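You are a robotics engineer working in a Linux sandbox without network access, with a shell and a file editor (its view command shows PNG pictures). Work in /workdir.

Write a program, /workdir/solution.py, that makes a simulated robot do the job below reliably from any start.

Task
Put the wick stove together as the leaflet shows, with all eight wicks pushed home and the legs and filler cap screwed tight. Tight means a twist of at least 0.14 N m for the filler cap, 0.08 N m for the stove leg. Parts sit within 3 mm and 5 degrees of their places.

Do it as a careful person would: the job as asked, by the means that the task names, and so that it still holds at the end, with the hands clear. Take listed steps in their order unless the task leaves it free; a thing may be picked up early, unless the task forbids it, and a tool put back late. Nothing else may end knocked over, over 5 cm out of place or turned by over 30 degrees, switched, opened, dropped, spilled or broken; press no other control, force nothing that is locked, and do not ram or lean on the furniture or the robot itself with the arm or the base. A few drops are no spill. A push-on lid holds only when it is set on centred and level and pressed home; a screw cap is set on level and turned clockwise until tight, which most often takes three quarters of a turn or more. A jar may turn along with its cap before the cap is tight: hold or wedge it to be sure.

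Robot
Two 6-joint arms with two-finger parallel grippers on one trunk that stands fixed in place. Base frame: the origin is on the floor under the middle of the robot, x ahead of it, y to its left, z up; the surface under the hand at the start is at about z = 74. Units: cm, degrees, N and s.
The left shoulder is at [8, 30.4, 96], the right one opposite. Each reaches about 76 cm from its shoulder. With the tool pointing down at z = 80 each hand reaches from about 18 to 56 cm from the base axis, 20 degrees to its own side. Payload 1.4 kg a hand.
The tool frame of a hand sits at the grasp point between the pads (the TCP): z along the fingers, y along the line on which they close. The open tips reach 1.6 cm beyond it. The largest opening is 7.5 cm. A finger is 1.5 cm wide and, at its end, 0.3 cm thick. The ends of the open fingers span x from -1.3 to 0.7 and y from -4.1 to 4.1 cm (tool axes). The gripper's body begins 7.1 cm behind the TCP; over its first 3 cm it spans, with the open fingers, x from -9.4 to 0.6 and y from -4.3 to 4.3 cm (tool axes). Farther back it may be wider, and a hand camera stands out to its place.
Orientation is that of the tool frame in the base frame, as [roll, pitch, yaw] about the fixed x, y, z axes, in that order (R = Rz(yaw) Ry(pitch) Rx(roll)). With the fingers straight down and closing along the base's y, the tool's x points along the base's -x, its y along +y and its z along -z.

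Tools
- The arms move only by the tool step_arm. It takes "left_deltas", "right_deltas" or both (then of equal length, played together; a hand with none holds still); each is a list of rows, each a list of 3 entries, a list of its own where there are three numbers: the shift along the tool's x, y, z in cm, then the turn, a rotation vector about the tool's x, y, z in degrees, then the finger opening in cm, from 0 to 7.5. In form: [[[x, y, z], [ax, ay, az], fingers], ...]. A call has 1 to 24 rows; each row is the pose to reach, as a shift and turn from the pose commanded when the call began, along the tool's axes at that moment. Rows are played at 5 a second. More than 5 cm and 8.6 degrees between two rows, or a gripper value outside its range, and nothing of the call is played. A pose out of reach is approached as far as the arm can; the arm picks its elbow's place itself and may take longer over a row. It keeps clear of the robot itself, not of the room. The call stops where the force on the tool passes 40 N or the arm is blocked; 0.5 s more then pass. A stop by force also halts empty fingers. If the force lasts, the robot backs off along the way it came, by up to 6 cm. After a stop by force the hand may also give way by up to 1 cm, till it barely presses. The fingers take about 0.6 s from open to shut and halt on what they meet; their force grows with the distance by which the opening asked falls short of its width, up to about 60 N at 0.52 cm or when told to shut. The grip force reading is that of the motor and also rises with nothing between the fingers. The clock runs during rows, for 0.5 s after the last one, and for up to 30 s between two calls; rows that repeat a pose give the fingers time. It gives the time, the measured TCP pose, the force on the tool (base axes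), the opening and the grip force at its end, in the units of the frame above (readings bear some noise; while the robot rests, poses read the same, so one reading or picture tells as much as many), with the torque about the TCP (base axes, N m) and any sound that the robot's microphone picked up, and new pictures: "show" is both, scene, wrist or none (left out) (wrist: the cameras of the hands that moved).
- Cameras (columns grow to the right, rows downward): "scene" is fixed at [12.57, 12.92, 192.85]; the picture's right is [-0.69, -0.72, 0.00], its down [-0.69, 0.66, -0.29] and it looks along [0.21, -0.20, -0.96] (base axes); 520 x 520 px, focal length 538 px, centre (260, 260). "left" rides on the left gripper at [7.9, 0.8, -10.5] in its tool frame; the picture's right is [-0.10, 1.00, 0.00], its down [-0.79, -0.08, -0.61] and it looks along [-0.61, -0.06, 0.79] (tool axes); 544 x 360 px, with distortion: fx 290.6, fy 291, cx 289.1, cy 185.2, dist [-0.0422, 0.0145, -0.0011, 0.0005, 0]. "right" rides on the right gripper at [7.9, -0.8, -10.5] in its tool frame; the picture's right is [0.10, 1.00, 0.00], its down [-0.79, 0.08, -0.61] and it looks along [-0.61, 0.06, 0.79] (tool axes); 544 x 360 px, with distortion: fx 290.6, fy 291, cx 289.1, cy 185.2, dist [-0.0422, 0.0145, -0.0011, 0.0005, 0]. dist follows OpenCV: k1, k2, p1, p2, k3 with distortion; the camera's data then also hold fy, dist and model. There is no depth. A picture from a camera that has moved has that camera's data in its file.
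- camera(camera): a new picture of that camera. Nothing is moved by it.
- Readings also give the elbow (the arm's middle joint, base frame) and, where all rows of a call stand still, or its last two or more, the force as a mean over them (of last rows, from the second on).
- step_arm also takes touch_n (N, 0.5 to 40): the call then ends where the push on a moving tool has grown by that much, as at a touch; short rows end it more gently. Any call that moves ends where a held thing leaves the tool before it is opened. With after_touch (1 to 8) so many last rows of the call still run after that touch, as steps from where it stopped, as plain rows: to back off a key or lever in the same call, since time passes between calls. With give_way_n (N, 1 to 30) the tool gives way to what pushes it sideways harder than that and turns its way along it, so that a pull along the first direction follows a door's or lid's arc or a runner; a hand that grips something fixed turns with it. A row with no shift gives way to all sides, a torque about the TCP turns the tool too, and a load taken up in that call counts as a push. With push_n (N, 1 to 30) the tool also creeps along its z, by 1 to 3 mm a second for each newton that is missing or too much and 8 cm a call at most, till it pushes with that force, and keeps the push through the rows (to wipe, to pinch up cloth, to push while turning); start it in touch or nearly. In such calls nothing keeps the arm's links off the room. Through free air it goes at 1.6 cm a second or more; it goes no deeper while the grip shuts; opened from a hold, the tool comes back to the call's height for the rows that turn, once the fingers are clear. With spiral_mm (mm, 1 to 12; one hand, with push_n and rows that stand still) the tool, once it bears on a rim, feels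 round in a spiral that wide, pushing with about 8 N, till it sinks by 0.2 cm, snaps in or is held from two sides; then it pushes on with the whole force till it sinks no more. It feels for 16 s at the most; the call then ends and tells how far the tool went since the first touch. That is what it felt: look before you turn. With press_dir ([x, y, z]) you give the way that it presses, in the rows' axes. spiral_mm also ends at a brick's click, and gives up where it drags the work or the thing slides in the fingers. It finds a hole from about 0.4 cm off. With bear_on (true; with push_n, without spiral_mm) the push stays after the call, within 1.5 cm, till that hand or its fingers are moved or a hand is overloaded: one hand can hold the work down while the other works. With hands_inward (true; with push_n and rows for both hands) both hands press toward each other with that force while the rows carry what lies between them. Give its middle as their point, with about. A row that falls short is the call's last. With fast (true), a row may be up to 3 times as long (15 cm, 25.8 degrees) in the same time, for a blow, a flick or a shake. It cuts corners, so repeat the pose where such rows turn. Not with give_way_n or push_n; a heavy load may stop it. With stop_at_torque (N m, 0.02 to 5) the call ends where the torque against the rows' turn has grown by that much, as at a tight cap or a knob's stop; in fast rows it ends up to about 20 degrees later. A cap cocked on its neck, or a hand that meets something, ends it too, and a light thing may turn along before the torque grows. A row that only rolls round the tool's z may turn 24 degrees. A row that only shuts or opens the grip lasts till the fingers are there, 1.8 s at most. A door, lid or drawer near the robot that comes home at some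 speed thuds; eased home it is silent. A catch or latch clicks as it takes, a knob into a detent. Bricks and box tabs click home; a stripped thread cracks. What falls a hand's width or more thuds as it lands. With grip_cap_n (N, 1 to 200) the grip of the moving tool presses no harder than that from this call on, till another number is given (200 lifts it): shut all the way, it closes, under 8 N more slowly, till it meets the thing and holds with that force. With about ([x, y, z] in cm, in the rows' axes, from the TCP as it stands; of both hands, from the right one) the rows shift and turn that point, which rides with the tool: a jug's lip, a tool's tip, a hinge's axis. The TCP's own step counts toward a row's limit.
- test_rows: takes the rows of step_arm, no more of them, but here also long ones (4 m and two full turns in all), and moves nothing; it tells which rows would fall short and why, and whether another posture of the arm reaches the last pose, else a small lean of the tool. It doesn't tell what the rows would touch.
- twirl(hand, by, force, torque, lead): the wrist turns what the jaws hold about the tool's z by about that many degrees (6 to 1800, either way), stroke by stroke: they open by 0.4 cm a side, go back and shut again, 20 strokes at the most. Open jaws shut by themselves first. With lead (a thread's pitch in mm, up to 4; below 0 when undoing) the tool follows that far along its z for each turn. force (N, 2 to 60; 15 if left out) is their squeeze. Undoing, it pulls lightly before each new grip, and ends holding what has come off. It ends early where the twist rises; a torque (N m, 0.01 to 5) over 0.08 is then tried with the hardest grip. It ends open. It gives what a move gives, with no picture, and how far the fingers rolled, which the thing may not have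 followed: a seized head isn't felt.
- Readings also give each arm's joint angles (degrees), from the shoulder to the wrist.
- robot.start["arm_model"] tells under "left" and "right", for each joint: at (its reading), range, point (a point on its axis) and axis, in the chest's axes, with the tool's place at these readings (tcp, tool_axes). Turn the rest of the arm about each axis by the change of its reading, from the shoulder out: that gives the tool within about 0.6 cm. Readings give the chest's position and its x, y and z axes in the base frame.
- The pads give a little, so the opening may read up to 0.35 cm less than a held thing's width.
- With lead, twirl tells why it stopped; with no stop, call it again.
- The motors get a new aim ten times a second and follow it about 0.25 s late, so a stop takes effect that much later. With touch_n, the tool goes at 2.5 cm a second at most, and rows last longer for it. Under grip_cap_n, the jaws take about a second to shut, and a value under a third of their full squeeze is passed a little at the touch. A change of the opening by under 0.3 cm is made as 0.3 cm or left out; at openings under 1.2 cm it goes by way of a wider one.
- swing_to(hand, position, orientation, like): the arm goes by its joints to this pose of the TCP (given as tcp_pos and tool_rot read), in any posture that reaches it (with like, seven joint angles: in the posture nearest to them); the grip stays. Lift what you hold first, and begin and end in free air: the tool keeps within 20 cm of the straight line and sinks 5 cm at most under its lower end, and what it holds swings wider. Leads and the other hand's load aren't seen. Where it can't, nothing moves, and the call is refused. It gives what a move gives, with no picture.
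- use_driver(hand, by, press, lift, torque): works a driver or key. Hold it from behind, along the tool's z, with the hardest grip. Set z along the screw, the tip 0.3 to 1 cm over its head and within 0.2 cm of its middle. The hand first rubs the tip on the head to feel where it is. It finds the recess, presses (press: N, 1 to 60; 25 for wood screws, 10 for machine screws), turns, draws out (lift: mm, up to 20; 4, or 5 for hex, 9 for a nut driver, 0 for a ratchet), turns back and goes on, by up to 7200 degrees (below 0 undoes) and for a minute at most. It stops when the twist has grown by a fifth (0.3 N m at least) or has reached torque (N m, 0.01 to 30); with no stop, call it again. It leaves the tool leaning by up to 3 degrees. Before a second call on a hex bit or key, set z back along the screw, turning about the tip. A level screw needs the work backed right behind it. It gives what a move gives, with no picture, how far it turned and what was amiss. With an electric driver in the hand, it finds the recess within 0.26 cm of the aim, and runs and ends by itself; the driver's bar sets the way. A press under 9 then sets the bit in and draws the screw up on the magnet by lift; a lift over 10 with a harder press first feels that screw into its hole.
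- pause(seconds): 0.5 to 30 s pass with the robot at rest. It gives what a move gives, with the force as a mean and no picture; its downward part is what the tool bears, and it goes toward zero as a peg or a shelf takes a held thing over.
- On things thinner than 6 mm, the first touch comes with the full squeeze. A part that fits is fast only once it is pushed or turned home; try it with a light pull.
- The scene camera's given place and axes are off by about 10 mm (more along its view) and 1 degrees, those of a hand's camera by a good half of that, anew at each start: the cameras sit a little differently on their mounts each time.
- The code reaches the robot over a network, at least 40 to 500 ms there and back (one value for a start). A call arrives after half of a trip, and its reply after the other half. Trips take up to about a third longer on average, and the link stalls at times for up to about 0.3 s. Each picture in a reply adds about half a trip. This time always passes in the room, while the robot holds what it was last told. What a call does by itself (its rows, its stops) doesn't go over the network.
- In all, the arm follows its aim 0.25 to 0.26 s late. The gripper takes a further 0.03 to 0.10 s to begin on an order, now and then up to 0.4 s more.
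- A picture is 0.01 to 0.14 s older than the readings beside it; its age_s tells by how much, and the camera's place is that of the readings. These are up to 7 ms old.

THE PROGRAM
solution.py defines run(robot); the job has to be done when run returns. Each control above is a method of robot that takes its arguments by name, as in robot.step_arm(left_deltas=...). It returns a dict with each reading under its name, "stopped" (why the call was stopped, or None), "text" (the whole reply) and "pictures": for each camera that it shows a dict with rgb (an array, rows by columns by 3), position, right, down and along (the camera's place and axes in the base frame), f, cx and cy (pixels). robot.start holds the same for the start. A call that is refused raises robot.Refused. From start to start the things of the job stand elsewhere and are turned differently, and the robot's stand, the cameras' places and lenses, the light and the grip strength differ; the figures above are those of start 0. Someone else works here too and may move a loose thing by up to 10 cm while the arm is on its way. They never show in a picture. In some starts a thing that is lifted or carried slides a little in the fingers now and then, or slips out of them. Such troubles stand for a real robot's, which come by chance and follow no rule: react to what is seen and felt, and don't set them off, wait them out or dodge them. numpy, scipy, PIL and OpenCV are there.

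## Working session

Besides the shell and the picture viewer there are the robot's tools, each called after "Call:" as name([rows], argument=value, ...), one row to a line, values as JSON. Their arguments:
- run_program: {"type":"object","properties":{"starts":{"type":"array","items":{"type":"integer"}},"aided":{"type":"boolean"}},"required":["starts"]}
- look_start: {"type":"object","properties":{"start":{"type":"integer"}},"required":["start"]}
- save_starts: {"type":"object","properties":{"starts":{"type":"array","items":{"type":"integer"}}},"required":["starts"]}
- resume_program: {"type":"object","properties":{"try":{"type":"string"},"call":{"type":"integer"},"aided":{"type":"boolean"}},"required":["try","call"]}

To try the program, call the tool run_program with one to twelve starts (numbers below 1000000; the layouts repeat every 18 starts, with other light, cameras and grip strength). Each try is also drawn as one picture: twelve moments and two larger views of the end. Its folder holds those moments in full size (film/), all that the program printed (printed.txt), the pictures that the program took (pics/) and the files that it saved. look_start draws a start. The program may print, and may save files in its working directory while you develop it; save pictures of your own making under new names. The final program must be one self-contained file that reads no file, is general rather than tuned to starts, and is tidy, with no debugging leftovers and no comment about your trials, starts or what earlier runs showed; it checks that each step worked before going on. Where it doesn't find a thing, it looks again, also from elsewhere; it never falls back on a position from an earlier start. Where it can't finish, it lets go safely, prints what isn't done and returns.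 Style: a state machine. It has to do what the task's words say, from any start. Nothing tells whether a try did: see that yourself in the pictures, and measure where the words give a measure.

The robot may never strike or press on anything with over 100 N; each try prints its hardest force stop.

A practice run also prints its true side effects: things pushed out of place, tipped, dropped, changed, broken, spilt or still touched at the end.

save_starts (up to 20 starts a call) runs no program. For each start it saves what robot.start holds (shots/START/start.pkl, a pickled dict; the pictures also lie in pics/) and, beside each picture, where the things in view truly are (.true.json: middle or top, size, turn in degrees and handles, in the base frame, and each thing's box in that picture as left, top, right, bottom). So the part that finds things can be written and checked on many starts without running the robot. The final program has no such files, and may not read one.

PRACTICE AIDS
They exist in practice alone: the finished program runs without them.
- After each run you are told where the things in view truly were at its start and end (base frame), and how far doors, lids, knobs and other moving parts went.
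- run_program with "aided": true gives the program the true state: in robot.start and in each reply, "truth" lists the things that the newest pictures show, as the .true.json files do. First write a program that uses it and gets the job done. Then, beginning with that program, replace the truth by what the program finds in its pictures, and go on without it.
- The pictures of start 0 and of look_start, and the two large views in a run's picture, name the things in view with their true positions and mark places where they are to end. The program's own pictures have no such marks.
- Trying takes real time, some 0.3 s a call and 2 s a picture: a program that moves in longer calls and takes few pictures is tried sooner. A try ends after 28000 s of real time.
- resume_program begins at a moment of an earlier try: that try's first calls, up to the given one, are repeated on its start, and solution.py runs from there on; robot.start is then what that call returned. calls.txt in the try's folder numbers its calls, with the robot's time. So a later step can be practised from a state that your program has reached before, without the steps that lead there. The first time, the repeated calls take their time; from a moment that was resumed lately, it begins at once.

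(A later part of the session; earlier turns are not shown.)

View /tmp/a.png

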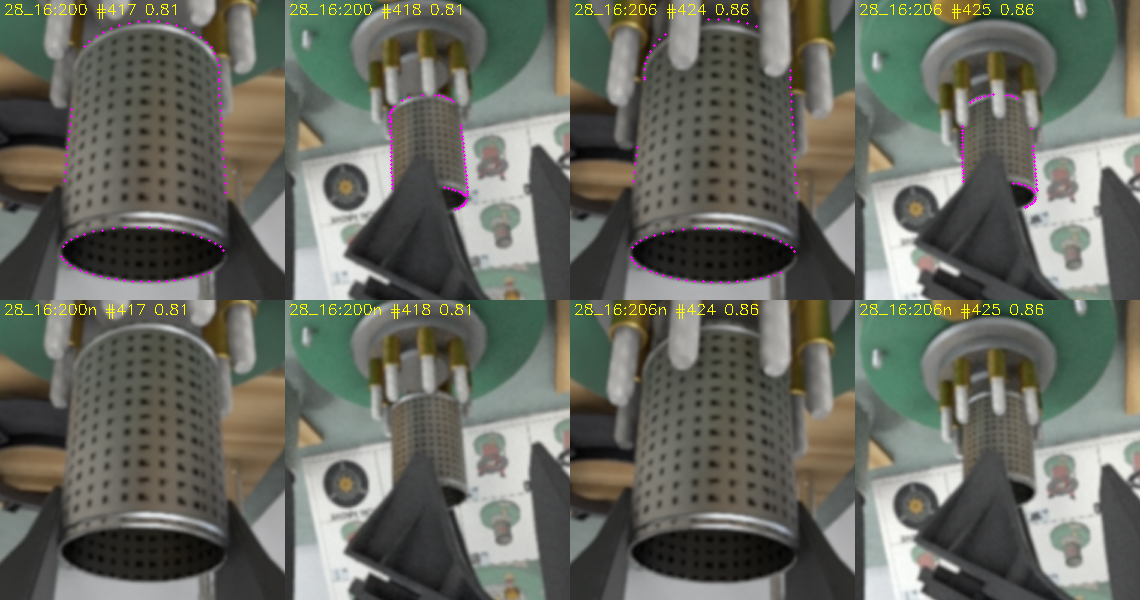

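```bash
cd /workdir && wc -l src/*.py && cat src/25_parts.py
```

```text
   193 src/10_geometry.py
   500 src/20_vision.py
   294 src/25_parts.py
   217 src/30_hands.py
   163 src/35_room.py
   418 src/40_looking.py
   427 src/50_handling.py
   245 src/60_assembly.py
  2457 total
# ---------------------------------------------------------------------------------------------
# The gripper and the parts. A part's frame lies in the middle of its foot, z up.
# ---------------------------------------------------------------------------------------------

# Cross-sections of a finger: front (x, z), back (x, z), and its inner and outer face's y.
FINGER_SECTIONS = [((0.53, 1.63), (-0.77, 1.46), 0.0, 0.28), ((0.54, -1.05), (-3.1, -1.14), 0.09, 0.75),
                   ((0.54, -4.92), (-5.77, -4.13), 0.33, 2.36), ((0.54, -6.0), (-8.2, -5.9), 0.42, 2.43)]
FINGER_SHAPES = {
    side: Shape(0.2).loft([[(xf, side * inner, zf), (xf, side * outer, zf),
                            (xb, side * (inner + 0.1), zb), (xb, side * inner, zb)]
                           for (xf, zf), (xb, zb), inner, outer in FINGER_SECTIONS], FINGER)
    for side in (-1, 1)}
WIDEST = 7.5
PALM = Shape().box((-9.4, -7, -14), (0.9, 7, -5.6), FINGER)


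def gripper_bodies(tool, opening):
    fingers = [Body(shape, tool @ pose((0, side * opening / 2, 0))) for side, shape in FINGER_SHAPES.items()]
    return fingers + [Body(PALM, tool)]


TUBES = [polar(3.36, 22.5 + 45 * k, 10.0) for k in range(8)]
STUDS = [polar(8.6, 120 * k, 6.8) for k in range(3)]
NECK = np.array([-7.92, 0.0, 6.67])
TANK_TOP = 5.62
WICK_FOOT, RING_FOOT = 2.0, 18.42
SLOTS = [pose(polar(8.41, 60 + 120 * k), rot_z(60 + 120 * k)) for k in range(3)]


def plain_tank_shape():
    shape = Shape(0.35).turned([(10.07, 0.54), (9.92, 5.26), (9.35, TANK_TOP), (0, TANK_TOP)], GREEN)
    return shape.turned([(5.28, TANK_TOP), (5.28, 6.25), (5.05, 6.4), (3.95, 6.4), (3.95, 7.5),
                         (2.3, 7.5), (2.3, 8.41), (0, 8.41)], STEEL)


def tank_shape():
    shape = plain_tank_shape()
    for x, y, z in TUBES:
        shape.turned([(0.57, 7.5), (0.57, z), (0.37, z)], BRASS, (x, y))
        shape.turned([(0.37, z), (0, z)], HOLE, (x, y))
    shape.turned([(1.05, TANK_TOP), (1.05, NECK[2]), (0.78, NECK[2])], BRASS, NECK)
    shape.turned([(0.78, NECK[2]), (0, NECK[2])], HOLE, NECK)
    for x, y, z in STUDS:
        shape.turned([(0.32, TANK_TOP), (0.32, z), (0, z)], STEEL, (x, y))
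    return shape


def sleeve_shape(foot, wall, mouth, height):
    return Shape().turned([(foot, 0.1), (wall, 0.45), (wall, height - 0.35), (mouth, height)], SHEET, inner=INSIDE)


def distant_sleeve_shape(radius, height):
    shape = Shape().turned([(radius - 0.1, 0), (radius - 0.1, height)], MESH, creased=False)
    shape.creases = shape.circle(radius - 0.05, 0)
    return shape.bead(radius, height)


def leg_shape():
    shape = Shape(0.25).turned([(0.7, 0), (0.7, 10.5), (0.8, 10.5), (0.8, 13)], STEEL)
    return shape.turned([(0.8, 13), (0.22, 13)], LIP).turned([(0.22, 13), (0.22, 14), (0, 14)], BORE)


def plain_ring_shape():
    return Shape(0.4).turned([(6.03, 0), (10.4, 0), (10.4, 0.33), (6.33, 0.33), (6.33, 1.6),
                              (6.03, 1.6), (6.03, 0)], IRON)


def ring_shape():
    shape = plain_ring_shape()
    for stud, slot in zip(STUDS, SLOTS):
        shape.turned([(0.35, 0.34), (0, 0.34)], BORE, stud)
        shape.box((-1.85, -0.76, 0.33), (1.82, 0.76, 1.19), IRON, slot)
        shape.face(apply(slot, [(1.56 * x, 0.49 * y, 1.2) for x, y in ((-1, -1), (1, -1), (1, 1), (-1, 1))]), HOLE)
    return shape


def rack_shape():
    shape = Shape(0.4).box((-1.05, -14, 0), (1.05, 14, 3.5), WOOD)
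    for hole in RACK_HOLES:
        shape.turned([(0.395, 3.51), (0, 3.51)], HOLE, hole[:2, 3])
    return shape


def rest_shape(material):
    half = [(1.5, 1.48), (2.2, 2.45), (2.2, 3.03)]
    profile = half + [(-x, z) for x, z in half[::-1]] + [(-1.5, 0), (1.5, 0)]
    return Shape(0.25).loft([[(x, y, z) for x, z in profile] for y in (-0.43, 0.43)], material)


class Solid:
    """Upright tubes (x, y, inner radius, outer radius, foot, top) and boxes (low, high)."""

    def __init__(self, tubes=(), boxes=()):
        self.tubes = np.array(tubes, float).reshape(-1, 6)
        self.boxes = np.array(boxes, float).reshape(-1, 2, 3)
        corners = [(np.hypot(x, y) + outer, 0, z) for x, y, _, outer, *ends in self.tubes for z in ends]
        self.extent = norm(np.array(corners + list(np.abs(self.boxes).max(1)))).max()

    def distance(self, P):
        beyond = []
        for x, y, inner, outer, foot, top in self.tubes:
            r = np.hypot(P[:, 0] - x, P[:, 1] - y)
            wall = np.maximum(r - outer, inner - r) if inner else r - outer
            beyond.append(np.stack([wall, np.maximum(foot - P[:, 2], P[:, 2] - top)], 1))
        beyond += [np.maximum(low - P, P - high) for low, high in self.boxes]
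        return np.min([norm(np.maximum(d, 0)) + np.minimum(d.max(1), 0) for d in beyond], 0)

    def hides(self, eye, P):
        """Whether one of the boxes stands between an eye and each of the points."""
        shares = (self.boxes[:, :, None] - eye) / (P - eye + 1e-9)
        near, far = shares.min(1).max(-1), shares.max(1).min(-1)
        return ((0 < near) & (near < np.minimum(far, 0.98))).any(0)

    def surface(self):
        """Points all over the outside."""
        points = []
        for x, y, _, outer, foot, top in self.tubes:
            angles = np.linspace(0, 360, int(np.clip(4 * outer, 4, 30)), endpoint=False)
            points += [polar(outer, a, z) + (x, y, 0) for a in angles
                       for z in np.linspace(foot, top, 2 + int((top - foot) / 2.5))]
        for low, high in self.boxes:
            points += list(itertools.product(*zip(low, high)))
        return np.array(points)


class Grip:
    """A way to hold a part: the tool's pose in the part's frame, and how wide the part is there."""

    def __init__(self, point, depth, yaw, pitch, width, room=1.6, cost=0.0, posture=np.eye(4), skew=0.0, roll=0.0):
        """With the part in a posture, the fingers' middle passes through the point, and ends a depth below it.

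        With a skew or roll they come in that far turned, and the part turns into line as they close.
        """
        point, R = apply(posture, point), tool_rotation(yaw, pitch)
        lowest = max(-(R @ corner)[2] for corner in ((0.53, 0, 1.63), (-0.77, 0, 1.46)))
        spot = min((lowest - depth) / cosd(pitch), 1.1)
        place = point - R @ (-0.1 - 0.25 * (1.1 - spot), 0, spot)
        place[2] = point[2] - depth + lowest
        askew = about(point, rot_z(yaw + skew) @ rot_x(roll) @ rot_z(-yaw))
        self.T, self.hold = inverse(posture) @ askew @ pose(place, R), inverse(pose(place, R)) @ posture
        self.rough = False
        self.width, self.slack = width, 2 * abs(sind(skew)) + abs(sind(roll))
        self.opening = min(WIDEST, width + self.slack + room)
        self.cost = cost + abs(pitch - 10) / 10 + (skew / 12) ** 2 + (roll / 10) ** 2


class Kind:
    """What is known of a sort of part beforehand."""

    def __init__(self, name, shape, solid, grips=(), turns=15, rough_grips=(), reversible=False, guises=()):
        """The part is alike after each of the turns and, if reversible, upside down.

        Rough grips only serve to get it out of a corner. In other light it may look like one of its guises.
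        """
        self.name, self.shape, self.solid, self.grips, self.rough_grips = name, shape, solid, grips, rough_grips
        self.turns, self.reversible = [pose(R=rot_z(a)) for a in range(0, 360, turns)], reversible
        self.round, self.guises = turns <= 15, [shape, *guises]
        for grip in rough_grips:
            grip.rough = True
        self.hull = solid.surface()
        self.height = self.hull[:, 2].max()
        self.radius = norm(self.hull[:, :2]).max()
        self.halo = np.array([polar(self.radius + 1.2, a, z) for a in range(0, 360, 45) for z in (0, self.height / 3)])
        self.lying = lying(self.radius if self.round else self.hull[:, 1].max(), self.height / 2)

    def alike(self, T):
        """All poses that cannot be told from the given one."""
        ends = (0, 180) if self.reversible and tilt(T) > 45 else (0,)
        return [T @ about(self.height / 2 * UP, rot_y(a)) @ turn for a in ends for turn in self.turns]


class Thing(Body):
    """Something on the table."""

    def __init__(self, kind, T):
        super().__init__(kind.shape, T)
        self.kind, self.fitted, self.lost = kind, False, False

    @property
    def middle(self):
        return apply(self.T, self.kind.height / 2 * UP)


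def rod(radius, height, inner=0.0):
    return Solid(tubes=[(0, 0, inner, radius, 0, height)])


def grips_across(z, depth, width, room=1.6):
    return [Grip((0, 0, z), depth, 0, pitch, width, room) for pitch in PITCHES]


def grips_on_wall(radius, z, depth, width, room, places=(90,)):
    return [Grip(polar(radius, place, z), depth, place + way, pitch, width, room)
            for place in places for way in (-90, 90) for pitch in PITCHES]


def lying(height, middle):
    """The posture of a part on its side, with its axis at a height and its middle over the place."""
    return pose(height * UP, rot_x(90)) @ pose(-middle * UP)


def grips_lying(z, depth, width, room=1.6):
    """Grips near the top of a part that lies on its side, with which it can be set upright."""
    return [Grip((0, 0, z), depth, yaw, pitch, width, room, 3.0, lying(0, 0))
            for yaw, pitches in ((90, (45, 35, 15)), (-90, (-40, -30, -20, -10))) for pitch in pitches]


def rough_grips_lying(heights, depth, width):
    return [Grip((0, 0, z), depth, yaw, pitch, width, 1.2, 0.0, lying(0, 0), skew)
            for z in heights for yaw in (-90, 90) for pitch in ROUGH_PITCHES for skew in (-25, 0, 25)]


def rough_rest_grips():
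    faces = [Grip((x, 0, 2.7 - abs(roll) / 75), 0.4, 0, pitch, 0.85, 1.1, abs(x), skew=skew, roll=roll)
             for x in (-1.4, 0, 1.4) for roll in range(-30, 31, 15)
             for skew in range(-50, 51, 10) for pitch in ROUGH_PITCHES]
    ends = [Grip((0, 0, 2.72), 0.4, 90, pitch, 4.4, 1.1, 2.0, skew=skew)
            for skew in (-12, 0, 12) for pitch in ROUGH_PITCHES]
    flat = [Grip((0, 0, z), 0.25, yaw, pitch, width, 1.0, 0.0, lying(0, 0), skew)
            for z, yaw, width in ((1.5, 0, 3.03), (1.5, 180, 3.03), (2.72, 90, 4.4), (2.72, -90, 4.4),
                                  (0.8, 90, 3.0), (0.8, -90, 3.0))
            for skew in (-20, -10, 0, 10, 20) for pitch in ROUGH_PITCHES]
    return faces + ends + flat


def wooden(name, low, high, fittings=()):
    return Kind(name, Shape(0.5).box(low, high, WOOD), Solid(boxes=[(low, high), *fittings]), turns=360)


def leaflet_kind(half=21.0, length=33.0, lean=22.0):
    back, top = length * sind(lean), length * cosd(lean)
    shape = Shape(1.0).face([(0, -half, 0), (0, half, 0), (back, half, top), (back, -half, top)], PAPER)
    steps = [((back * k / 6, -half, 0), (2 * back, half, top * (k + 1) / 6)) for k in range(6)]
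    return Kind("leaflet", shape, Solid(boxes=steps), turns=360)


PITCHES, ROUGH_PITCHES = range(-20, 61, 10), range(-30, 60, 5)
LEAFLET = leaflet_kind()
WICK_BOARD = wooden("board of the wicks", (-16.5, -14.5, 0), (16.5, 14.5, 1), [((-5.3, -13.8, 1), (-3.6, -3.2, 2.4))])
RING_BOARD = wooden("board of the ring", (-16.5, -13, 0), (16.5, 13, 1),
                    [((-4.6, y - 0.6, 1), (14.6, y + 0.6, 2.2)) for y in (-4.7, 4.7)])
RACK_HOLES = [pose((0, 3.5 * (3.5 - k), 0)) for k in range(8)]
RACK = Kind("rack", rack_shape(), Solid(boxes=[((-1.05, -14, 0), (1.05, 14, 3.5))]), turns=360)
UNSEEN = Kind("things not yet seen", None, Solid(boxes=[((-28, -70, 0), (22, 70, 15)), ((15, -30, 0), (35, 30, 31))]))
TANK = Kind("tank", tank_shape(), Solid(
    [(0, 0, 0, 10, 0, TANK_TOP), (0, 0, 0, 5.3, 5, 6.4), (0, 0, 0, 3.95, 6, 10), (*NECK[:2], 0, 1.05, 5, 6.7)]
    + [(x, y, 0, 0.32, 5, z) for x, y, z in STUDS]), turns=360)
TANK_NECK = Kind("neck", None, rod(1.05, 1.0), grips_across(0.6, 0.4, 2.1))
CAP = Kind("filler cap", Shape(0.2).turned([(1.45, 0), (1.47, 1.38), (1.1, 1.59), (0, 1.6)], BRASS), rod(1.5, 1.6),
           grips_across(0.85, 0.5, 3.0))
WICK = Kind("wick", Shape().turned([(0, 0), (0.28, 0), (0.4, 0.3), (0.4, 10.2), (0.3, 10.4), (0, 10.4)], COTTON),
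            rod(0.4, 10.4), grips_across(9.45, 0.4, 0.8, 1.4) + grips_lying(9.6, 0.25, 0.8, 1.4),
            rough_grips=rough_grips_lying((2, 5.2), 0.25, 0.8), reversible=True)
NARROW = Kind("narrow sleeve", sleeve_shape(2.6, 2.56, 2.45, 6.95), rod(2.65, 7.0),
              grips_across(6.0, 1.0, 5.2))
SPREADER = Kind("flame spreader", Shape(0.2).turned(
    [(2.3, 0), (2.3, 0.62), (2.9, 0.62), (2.9, 0.82), (0.65, 0.82), (0.65, 2.6), (0, 2.6)], BRASS),
    Solid([(0, 0, 0, 2.9, 0, 0.85), (0, 0, 0, 0.65, 0, 2.6)]), grips_across(1.85, 0.7, 1.3))
WIDE = Kind("wide sleeve", sleeve_shape(4.37, 4.29, 4.2, 9.72), rod(4.35, 9.8, 4.15),
            grips_on_wall(4.25, 8.8, 0.9, 0.2, 1.3))
CASING = Kind("casing", Shape(0.4).turned([(5.54, 0.4), (5.54, 12.5)], RED, inner=INSIDE),
              rod(5.6, 12.5, 5.4), grips_on_wall(5.5, 11.5, 0.8, 0.2, 1.3))
LEG = Kind("leg", leg_shape(), Solid([(0, 0, 0, 0.8, 0, 13), (0, 0, 0, 0.22, 13, 14)]),
           grips_across(12.0, 1.0, 1.55, 1.2) + grips_lying(11.8, 0.5, 1.55, 1.2),
           rough_grips=rough_grips_lying((3, 7, 11.8), 0.5, 1.45))
RING = Kind("top ring", ring_shape(), Solid([(0, 0, 6.03, 10.4, 0, 0.35), (0, 0, 6.03, 6.33, 0, 1.6)] + [
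    (*apply(slot, (x, 0, 0))[:2], 0, 0.9, 0, 1.2) for slot in SLOTS for x in (-1, 1)]),
            grips_on_wall(8.2, 0.25, 0.6, 4.37, 1.4, (-25, 0, 25)), turns=120)
REST = Kind("pan rest", rest_shape(IRON), Solid(boxes=[((-1.5, -0.43, 0), (1.5, 0.43, 2)),
                                                   ((-2.2, -0.43, 1.9), (2.2, 0.43, 3.03))]),
            grips_across(2.2, 0.8, 0.85)
            + [Grip((0, 0, 2.72), 0.6, 90, pitch, 4.4, cost=4.0) for pitch in PITCHES]
            + grips_lying(2.72, 0.25, 4.4), 180, rough_rest_grips(), guises=[rest_shape(CAST)])

COUNTS = {CASING: 1, WIDE: 1, NARROW: 1, SPREADER: 1, WICK: 8, LEG: 3, RING: 1, CAP: 1, REST: 3}
RACK_ON_BOARD = pose((-14.0, 0.25, 1.0))
LEG_STANDS = [pose((-12.5, y, 1.0)) for y in (9.7, 3.9, -1.9)]


SKETCHES = {
    TANK: [Sketch(plain_tank_shape(), (-6.5, 3.5, TANK_TOP), GREEN, 0.04)],
    LEAFLET: [Sketch(LEAFLET.shape, (2, 0, 5), None, 0.02, range(-12, 13, 2))],
    WICK_BOARD: [Sketch(WICK_BOARD.shape, (0, 0, 1), None, 0.04, (-2, 0, 2))],
    RING_BOARD: [Sketch(RING_BOARD.shape, (0, 0, 1), None, 0.04, (-2, 0, 2))],
    CASING: [Sketch(Shape(0.4).turned([(5.5, 0), (5.5, 12.5)], RED), (0, 0, 7), RED, 0.1)],
    WIDE: [Sketch(distant_sleeve_shape(4.35, 9.8), (0, 0, 7), None, 0.12)],
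    NARROW: [Sketch(distant_sleeve_shape(2.62, 7.0), (0, 0, 5), None, 0.15)],
    SPREADER: [Sketch(SPREADER.shape, (0, 0, 1), BRASS, 0.12)],
    WICK: [Sketch(WICK.shape, (0, 0, 5.2), COTTON, 0.2, range(0, 180, 6), WICK.lying)],
    LEG: [Sketch(LEG.shape, (0, 0, 7), None, 0.2), Sketch(LEG.shape, (0, 0, 7), None, 0.2, range(0, 180, 6), LEG.lying)],
    RING: [Sketch(plain_ring_shape(), (-8.3, 0, 0.3), IRON, 0.13, posture=pose(1.2 * UP))],
    CAP: [Sketch(CAP.shape, (0, 0, 1), BRASS, 0.13)],
    REST: [Sketch(REST.guises[1], (0, 0, 3.03), LIT, 0.21, range(0, 180, 15)),
           Sketch(REST.guises[1], (0, 0.43, 1.5), LIT, 0.23, range(0, 360, 20), REST.lying)]}
```

```bash
cd /workdir && cat src/40_looking.py
```

```text
# ---------------------------------------------------------------------------------------------
# Finding and measuring things
# ---------------------------------------------------------------------------------------------

NEARLY_SHUT = 1.3
FIELD = (0.85, 0.58)  # half the width and height of a picture, in focal lengths
FLAT = 0.01  # the spread of what a level surface settles


def strain(hand, T, snug=False):
    """How awkward a tool pose is for an arm; infinite where it is out of reach."""
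    q, leeway = hand.joints_for(T)
    if leeway < (0.3 if snug else 3):
        return np.inf
    return max(0, 15 - leeway, 36 - 8 * leeway) / 4 + max(0, q[0] - 50) / 5 + (q[5] / 60) ** 2 + ((q[4] - 90) / 35) ** 2


def view_pose(hand, point, distance, yaw, pitch, aside=24.0):
    """The tool pose from which the camera sees the point in front of the fingertips."""
    R = tool_rotation(yaw, pitch)
    return pose(point - R @ (hand.mount[:3, 3] + distance * np.array([-sind(aside), 0, cosd(aside)])), R)


def facing(T):
    """The direction, in plan, in which a tool looks."""
    return heading(T[:3, 2] - T[:3, 0])


def levelled(T):
    return pose((T[0, 3], T[1, 3], TABLE), rot_z(heading(T[:3, 0])))


class Looker(Room):
    """The room, with the means to find out what is in it."""

    def __init__(self, link):
        super().__init__([Hand(link, "left"), Hand(link, "right")])
        self.tank, self.rack, self.leaflet, self.boards = None, None, None, []
        self.blanks = []  # kinds and places of things that were not there on a closer look

    def loose(self, kind):
        return [t for t in self.things if t.kind is kind and not t.fitted]

    def missing(self, kind):
        return COUNTS[kind] - sum(t.kind is kind for t in self.things)

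    def nearest_hand(self, point):
        return min(self.hands, key=lambda hand: norm(arm_root(hand.side) - point))

    def level(self, points):
        """The height of the table or the board under each of the points."""
        inside = np.reshape(points, (-1, 3)) * (1, 1, 0) + (0, 0, TABLE + 0.5)
        on_board = np.zeros(len(inside), bool)
        for board in self.boards:
            on_board |= board.kind.solid.distance(apply(inverse(board.T), inside)) < 0
        return np.where(on_board, BOARD, TABLE).reshape(np.shape(points)[:-1])

    def table_edge(self):
        return min([board.place[0] - 20.5 for board in self.boards], default=0)

    def ground(self, middle, before, behind, aside):
        """A grid of places on the table and the boards."""
        front = max(self.table_edge(), middle[0] - before)
        places = grid((front, middle[1] - aside), (middle[0] + behind, middle[1] + aside))
        places[..., 2] = self.level(places)
        return places

    def cover(self):
        blocks = [t for t in self.things if t.kind in (RACK, WICK_BOARD, RING_BOARD)]
        return Cover([t for t in self.things if t.shape and t not in blocks], blocks + [BEAM])

    def scenery(self, hand, without=()):
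        """What may hide something from a hand's camera."""
        other = self.other(hand)
        things = [t for t in self.things if t.shape and t not in without]
        return things + gripper_bodies(other.tool, other.opening) + [BEAM]

    # Where to look from

    def park(self, hand):
        side = -MIRROR[hand.side]
        goal = pose((22, side * 52, 103), tool_rotation(side * 45, 10))
        if gap(hand.tool, goal)[0] > 3:
            self.travel(hand, goal, 1.0)

    def hidden(self, hand, T, points, without=()):
        """The share of the points that a hand's camera would not see from the tool pose."""
        eye, ahead = apply(T, hand.mount[:3, 3]), apply(inverse(T @ hand.mount), points)
        bodies = self.scenery(hand, without) + gripper_bodies(T, hand.asked)
        behind = cast_all(bodies, eye, unit(points - eye))[0] < norm(points - eye) - 0.8
        return np.mean(behind | (np.abs(ahead[:, :2]) > ahead[:, 2:] * FIELD).any(1))

    def viewpoints(self, hand, points, without, distance, slant, cost):
        """Free tool poses from which the points are in sight, best first."""
        middle, options = points.mean(0), []
        for far, yaw, pitch in itertools.product((0, 4, 9, 15), range(-90, 91, 18), range(0, 61, 10)):
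            T = view_pose(hand, middle, distance + far, bearing(hand.side, middle) + yaw, pitch)
            price = strain(hand, T) + far / 4 + ((pitch + 24 - slant) / 15) ** 2
            if price < np.inf:
                options.append((price + cost(T), len(options), T, False))
        heapq.heapify(options)
        while options and options[0][0] < np.inf:
            price, index, T, checked = heapq.heappop(options)
            if checked:
                yield T
            elif self.clearance(hand, [T], WIDEST) > 2.0:
                heapq.heappush(options, (price + 15 * self.hidden(hand, T, points, without), index, T, True))

    def vantage(self, hand, thing, T, change):
        """A free tool pose from which a thing is in sight, as like T as may be after some change from 0 to 1."""
        points = apply(thing.T, thing.kind.hull)
        points = points[np.argsort(norm(points - T[:3, 3]))[:12]]
        for share in np.linspace(change, 1, 400):
            x = share * self.chance.uniform(-1, 1, 6) * (12, 12, 12, 25, 25, 70)
            V = pose(T[:3, 3] + x[:3], from_rotvec(x[3:]) @ T[:3, :3])
            if (strain(hand, V) < np.inf and self.hidden(hand, V, points, [thing]) < 0.3
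                    and (share == 0 or self.clearance(hand, [V], hand.asked) > 1)):
                return V
        return T

    def go_to_any(self, hand, poses, tries=6):
        for T in itertools.islice(poses, tries):
            path = self.route(hand, T)
            if path is not None:
                return hand.glide(path, within=0.8)
        raise Trouble(f"the {hand.side} hand finds no place to look from")

    def view_from(self, hand, thing, points, turn, slant, distance):
        """Brings a camera to see some points on a thing, turned so far from straight ahead."""
        yaw, hand.asked = bearing(hand.side, thing.middle) + turn, WIDEST
        self.go_to_any(hand, self.viewpoints(hand, points, [thing], distance, slant,
                                             lambda T: (wrap(facing(T) - yaw) / 15) ** 2))

    def sweep(self, hand, places, count):
        """Takes pictures, each from where most is in sight of the places seen least so far."""
        self.park(self.other(hand))
        hand.grip(NEARLY_SHUT)
        stride = max(1, min(places.shape[:2]) // 14)
        points = np.vstack([places[::stride, ::stride] + z * UP for z in (1, 9)])
        model, cover, views = hand.shot(), self.cover(), []
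        model.beside_fingers()
        for target in self.chance.choice(points.reshape(-1, 3), 900):
            distance, turn, pitch = self.chance.uniform((24, -100, -15), (50, 100, 35))
            T = view_pose(hand, target, distance, bearing(hand.side, target) + turn, pitch)
            if len(views) < 200 and strain(hand, T) < 4 and self.clearance(hand, [T], NEARLY_SHUT) > 2.5:
                views.append((T, cover.sight(model.from_pose(T @ hand.mount), points)))
        chosen, seen, shots = [], 0.0, []
        while views and len(chosen) < count:
            T, sight = max(views, key=lambda view: (view[1] * np.exp(-1.2 * seen)).sum())
            views = [view for view in views if gap(view[0] @ hand.mount, T @ hand.mount)[0] > 8]
            chosen.append(T)
            seen = seen + sight
        while chosen:
            T = chosen.pop(int(np.argmin([np.dot(gap(hand.tool, T), (1, 0.4)) for T in chosen])))
            path = self.route(hand, T)
            if path is not None:
                hand.glide(path, within=0.8)
                shots.append(hand.shot().without_cloth())
        return shots

    # What the pictures show

    def peaks(self, kind, sketch, shots, places):
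        """The poses at which the shots show a sketch, best first, each with its score."""
        scores = sketch.evidence(shots, places, self.cover())
        best = scores.max(0)
        for other, place in self.blanks:
            best[(norm((places - place)[..., :2]) < 2) & (other is kind)] *= 0.7
        while best.max() > sketch.least:
            index = np.unravel_index(best.argmax(), best.shape)
            T = shifted(sketch.postures[scores[:, index[0], index[1]].argmax()], places[index])
            if self.has_room(Thing(kind, T)):
                yield best[index], T
            best[norm((places - places[index])[..., :2]) < 2.4] = 0

    def has_room(self, thing):
        """Whether no other part is known to be where this thing would be."""
        rivals = [t for t in self.things if t.kind in COUNTS or t is self.tank]
        return thing.kind not in COUNTS or self.distance(thing.middle[None] + 0.6 * UP, rivals)[0] > 0.3 and all(
            norm(thing.middle - t.middle) > 1 + t.kind.radius for t in rivals if t.kind is thing.kind)

    def spot(self, kind, shots, places, count=1):
        """Adds up to so many things of a kind that the shots show at the places, and that bear a closer look."""
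        found = []
        for sketch in itertools.takewhile(lambda _: len(found) < count, SKETCHES[kind]):
            peaks = itertools.islice(self.peaks(kind, sketch, shots, places), count + 5)
            merits, measured = {Thing(kind, T): score for score, T in peaks}, []
            while len(found) < count and max(merits.values(), default=0) > sketch.least:
                thing = max(merits, key=merits.get)
                if not self.has_room(thing) or thing in found:
                    del merits[thing]
                elif thing in measured:
                    self.things.append(thing)
                    found.append(thing)
                else:
                    merits[thing] *= self.measure(thing, shots)
                    measured.append(thing)
        return found

    def laid_flat(self, thing):
        """The pose of a thing if it did not lean."""
        lean = wrap(tilt(thing.T), 90)
        if abs(lean) < 3:
            return thing.T
        T = about(thing.middle, from_rotvec(lean * unit(np.cross(thing.T[:3, 2], UP)))) @ thing.T
        fall = apply(T, thing.kind.hull)[:, 2].min() - self.level(thing.middle)
        return raised(T, -fall * (fall < 1.1))

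    def settled(self, thing):
        """The pose of a thing after a straight fall."""
        return raised(thing.T, self.level(thing.middle) - apply(thing.T, thing.kind.hull)[:, 2].min())

    def pin_down(self, thing, shots, doubt, others, jump):
        """Fits a thing to the shots, as resting flat or, if that agrees much better, as leaning.

        doubt: how far it may be off sideways, upwards and in its turn. Tells how well the edges agree.
        """
        (slide, rise, turn), upright, flat = doubt, tilt(thing.T) < 45, self.laid_flat(thing)
        spin = FLAT if thing.kind.round and upright else turn
        ends = (0, 180) if thing.kind is LEG and not upright else (0,)
        stances = [(about(thing.middle, rot_z(a)) @ flat, (slide, slide, rise, 0.3, 0.3, spin), 0.0) for a in ends]
        stances += [(thing.T, (slide, slide, 0.5, 10, 10, spin), 0.15)] * (thing.kind in COUNTS)
        best, pivot = 0.0, pose(thing.middle)
        for (T, spread, handicap), shape in itertools.product(stances, thing.kind.guises):
            if handicap and best > 0.6:
                break
            body = Body(shape, T)
            outcome = match(shots, [body], spread, 0.7, 3, pivot, jump, others=others)
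            if outcome.good(best + handicap):
                best, thing.T = outcome.agreement - handicap, body.T
        return best

    def measure(self, thing, shots):
        """Fits a thing that was just spotted to the shots that show it best. Tells how well they agree."""
        marks, cover = apply(thing.T, thing.kind.hull)[None], self.cover()
        shots = sorted(shots, key=lambda shot: -cover.sight(shot, marks).mean())
        shots = shots[:3 if thing.kind in COUNTS else 6]
        others = [t for t in self.things if t.shape]
        if thing.kind in (TANK, RING):
            body = Body(SKETCHES[thing.kind][0].shape, thing.T)
            match(shots, [body], [0.7, 0.7, 0.5, 2, 2, FLAT], others=others, jump=8)
            trials = [Body(thing.shape, body.T @ pose(R=rot_z(a))) for a in range(0, 360 // len(thing.kind.turns), 10)]
            marks = [fit(shots[:1], [trial], [0.3, 0.3, 0.3, 1, 1, 6], others, reaches=(6, 4, 2)) for trial in trials]
            thing.T = trials[int(np.argmax([mark.agreement for mark in marks]))].T
        return self.pin_down(thing, shots, (0.6, 0.02, 8), others, 6)

    def search(self, kind, middle, likely=()):
        """Looks for a missing thing: at the likely poses, round the middle, then all over the table."""
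        hand = self.nearest_hand(middle)
        wide = self.ground(self.tank.place, 30, 32, 62)
        halves = {h: np.array_split(wide, 2, 1)[h.side == "left"] for h in self.hands}
        for hand, places, views in ((hand, self.ground(middle, 14, 14, 14), 4), (hand, halves[hand], 6),
                                    (self.other(hand), halves[self.other(hand)], 6)):
            shots = self.sweep(hand, places, views)
            peaks = [(0.5, T) for T in likely]
            for sketch in SKETCHES[kind]:
                peaks += itertools.islice(self.peaks(kind, sketch, shots, places), 8)
            scores = {Thing(kind, T): score for score, T in peaks}
            merits = {thing: score * self.measure(thing, shots) for thing, score in scores.items()}
            for thing in sorted(merits, key=merits.get, reverse=True)[:3]:
                if merits[thing] > 0.1 and self.bears_out(thing):
                    return
        self.blanks = []
        raise Trouble(f"no {kind.name} is to be found")

    def bears_out(self, thing):
        """Adds a thing if close looks from two of three sides show it at one place."""
        hand, places = self.nearest_hand(thing.middle), []
        self.things.append(thing)
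        try:
            self.park(self.other(hand))
            for turn in (-45, 45, 0):
                self.view_from(hand, thing, apply(thing.T, thing.kind.hull), turn, 35, 17 + thing.kind.height / 2)
                if self.look_at(thing, hand):
                    if any(norm(thing.middle - place) < 1.0 for place in places):
                        return True
                    places.append(thing.middle)
        except Trouble:
            pass
        self.things.remove(thing)
        self.blanks.append((thing.kind, thing.middle))
        return False

    def homes(self, kind):
        """The free ones of the poses at which parts of a kind are stored."""
        base, poses = {WICK: (self.rack, RACK_HOLES), LEG: (self.boards[0], LEG_STANDS)}.get(kind, (None, []))
        return [base.T @ T for T in poses if self.has_room(Thing(kind, base.T @ T))]

    def in_rack(self, thing):
        return thing.kind is WICK and self.distance(apply(thing.T, [2 * UP]), [self.rack])[0] < 0

    def look_at(self, thing, hand):
        """Sets a thing to where a hand's camera sees it. Tells whether it does."""
        shot, doubt, jump = hand.shot(), (0.6, 0.15, 4), 22
        if self.in_rack(thing):
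            group = [self.rack, *filter(self.in_rack, self.things)]
            bodies = [Body(t.shape, raised(t.T, BOARD - self.rack.place[2])) for t in group]
            if match([shot], bodies, (0.6, 0.6, 0.35, FLAT, FLAT, 0.6), 0.7, 3, pose(thing.middle), jump,
                     others=self.scenery(hand, group)).good():
                doubt, jump = (0.15, 0.05, 4), 6
                for member, body in zip(group, bodies):
                    member.T = body.T
        shot = shot if tilt(thing.T) < 45 else shot.without_cloth()
        return self.pin_down(thing, [shot], doubt, self.scenery(hand, [thing]), jump) > 0.42

    # The first survey

    def find_tank(self):
        middle = np.array([46.0, 8.0, TABLE])
        self.things = [Thing(UNSEEN, pose(middle - (7, 0, 0)))]
        for hand, aside in itertools.product(self.hands, (20, 35)):
            for shot in self.sweep(hand, self.ground(middle, 14, 16, aside), 2):
                for tank in self.spot(TANK, [shot], self.ground(middle, 22, 24, aside + 10)):
                    if match([shot], [tank], [1, 1, 1, 3, 3, 3], frame=pose(tank.middle), jump=10).good(0.65, 100):
                        tank.T, tank.fitted = levelled(about(shot.eye, turn_onto(tank.T[:3, 2], UP)) @ tank.T), True
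                        self.tank, self.things = tank, [tank, Thing(UNSEEN, pose(tank.place))]
                        return
                    self.things.remove(tank)
        raise Trouble("no tank is to be found")

    def circle_tank(self, hand):
        """Pictures of the tank from several sides."""
        self.park(self.other(hand))
        points, shots = apply(self.tank.T, TUBES + STUDS), []
        for turn, slant, distance in ((-45, 35, 24), (-30, 60, 24), (0, 35, 28), (30, 60, 24), (45, 35, 24)):
            self.view_from(hand, self.tank, points, -MIRROR[hand.side] * turn, slant, distance)
            shots.append(hand.shot().without_cloth())
        return shots

    def measure_arms(self, shots):
        """Calibrates both arms on the shots that show the tank."""
        sightings = []
        for shot in map(reposed, shots):
            body = Body(TANK.shape, self.tank.T)
            if shot.shows(shot.project(self.tank.middle), 20) and match(
                    [shot], [body], [1, 1, 1, 3, 3, 3], 0.75, 6, raised(body.T, 8), jump=60,
                    reaches=(8, 5, 3.5, 2.5, 2, 2)).good(0.68, 150):
                sightings.append((*shot.taken[:2], inverse(shot.T) @ body.T))
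        if any(sum(hand is seer for seer, _, _ in sightings) < 3 for hand in self.hands):
            raise Trouble("the tank is not seen well enough to calibrate the arms")
        self.tank.T = calibrate(self.hands, sightings, self.tank.T)

    def survey(self):
        """Finds the tank, calibrates the arms, and finds all that stands on the table."""
        self.boards, shots = [], []
        self.find_tank()
        for hand in self.hands:
            shots += self.circle_tank(hand)
            if not hand.find_mount(shots[-5:]):
                raise Trouble(f"the {hand.side} camera does not show its fingers")
            shots += self.sweep(hand, self.ground(self.tank.place - (0, 24 * MIRROR[hand.side], 0), 22, 20, 28), 6)
        self.measure_arms(shots)
        self.take_stock([reposed(shot) for shot in shots])

    def take_stock(self, shots):
        centre, unseen = self.tank.place, self.things.pop()
        for kind, x, y in ((RING_BOARD, 0, 27), (WICK_BOARD, 0, -29), (LEAFLET, 21, 0)):
            found = self.spot(kind, shots, grid(centre + (x - 12, y - 12, 0), centre + (x + 12, y + 12, 0)))
            if not found:
                self.things.append(unseen)
                raise Trouble(f"the {kind.name} is not to be found")
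            found[0].T = levelled(found[0].T)
            self.boards += found * (kind is not LEAFLET)
        self.leaflet, self.rack = self.things[-1], Thing(RACK, self.boards[1].T @ RACK_ON_BOARD)
        self.things += [self.rack] + [Thing(kind, T) for kind in COUNTS for T in self.homes(kind)]
        places = self.ground(centre, 30, 26, 56)
        for attempt in range(3):
            for kind in filter(self.missing, COUNTS):
                self.spot(kind, shots, places, self.missing(kind))
            if attempt == 2 or not any(self.missing(kind) for kind in COUNTS if kind is not REST):
                return
            self.things.append(unseen)
            for hand, half in zip(self.hands, np.array_split(places, 2, 1)[::-1]):
                shots += self.sweep(hand, half, 3)
            self.things.remove(unseen)

    # The stove as a landmark

    def anchored(self, hand, loose=1.0):
        """A picture whose camera pose is set right by the stove, and whether enough of that showed."""
        shot, stove = hand.shot(), [t for t in self.things if t.fitted and t.kind is not WICK]
        marks, turn = [t for t in stove if t.kind is RING] or [t for t in stove if t.kind in (TANK, CAP, LEG)], 0.6
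        if len(Edges(shot, marks[:1], self.scenery(hand, marks[:1]))) < 60:
            marks, turn = stove, 0.2
        spread = loose * np.array([0.4, 0.4, 0.4, turn, turn, 1.3 * turn])
        outcome = match([shot], [Body(t.shape, t.T) for t in marks], spread, 0.66, 3, pose(marks[0].middle + 3 * UP),
                        others=self.scenery(hand, marks), jump=int(10 * loose))
        if outcome.good(0.5, 25):
            shot.T = inverse(outcome.motion) @ shot.T
        return shot, outcome.good(0.5, 25)

    def move_stove(self, T):
        motion = levelled(T) @ inverse(self.tank.T)
        for thing in self.things:
            if thing.fitted:
                thing.T = motion @ thing.T

    def follow_stove(self, hand):
        """Notes how far the stove has been pushed about, as a hand's camera sees it."""
        shot, anchored = self.anchored(hand, 2.0)
        if not anchored:
            return self.find_stove(hand)
        self.move_stove(hand.tool @ hand.mount @ inverse(shot.T) @ self.tank.T)

    def find_stove(self, hand):
        """Looks for the stove when it may have been moved or turned far."""
        stove = [t for t in self.things if t.fitted]
        hand.asked, points = WIDEST, apply(self.tank.T, TUBES + STUDS)
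        for distance, slant in ((30, 45), (40, 35)):
            self.go_to_any(hand, self.viewpoints(hand, points, stove, distance, slant, lambda T: 0.0))
            shot, bodies = hand.shot(), [Body(t.shape, t.T) for t in stove]
            for spread in ([2, 2, 0.2, 0.3, 0.3, 10], [8, 8, 0.2, 0.3, 0.3, 30]):
                outcome = match([shot], bodies, spread, 0.66, 25, pose(self.tank.middle),
                                others=self.scenery(hand, stove), jump=40, reaches=(8, 5, 3.5, 2.5, 2, 2))
                if outcome.good(0.62, 100):
                    return self.move_stove(outcome.motion @ self.tank.T)
                bodies = [Body(t.shape, t.T) for t in stove]
        raise Trouble("the stove is not where it was")
```

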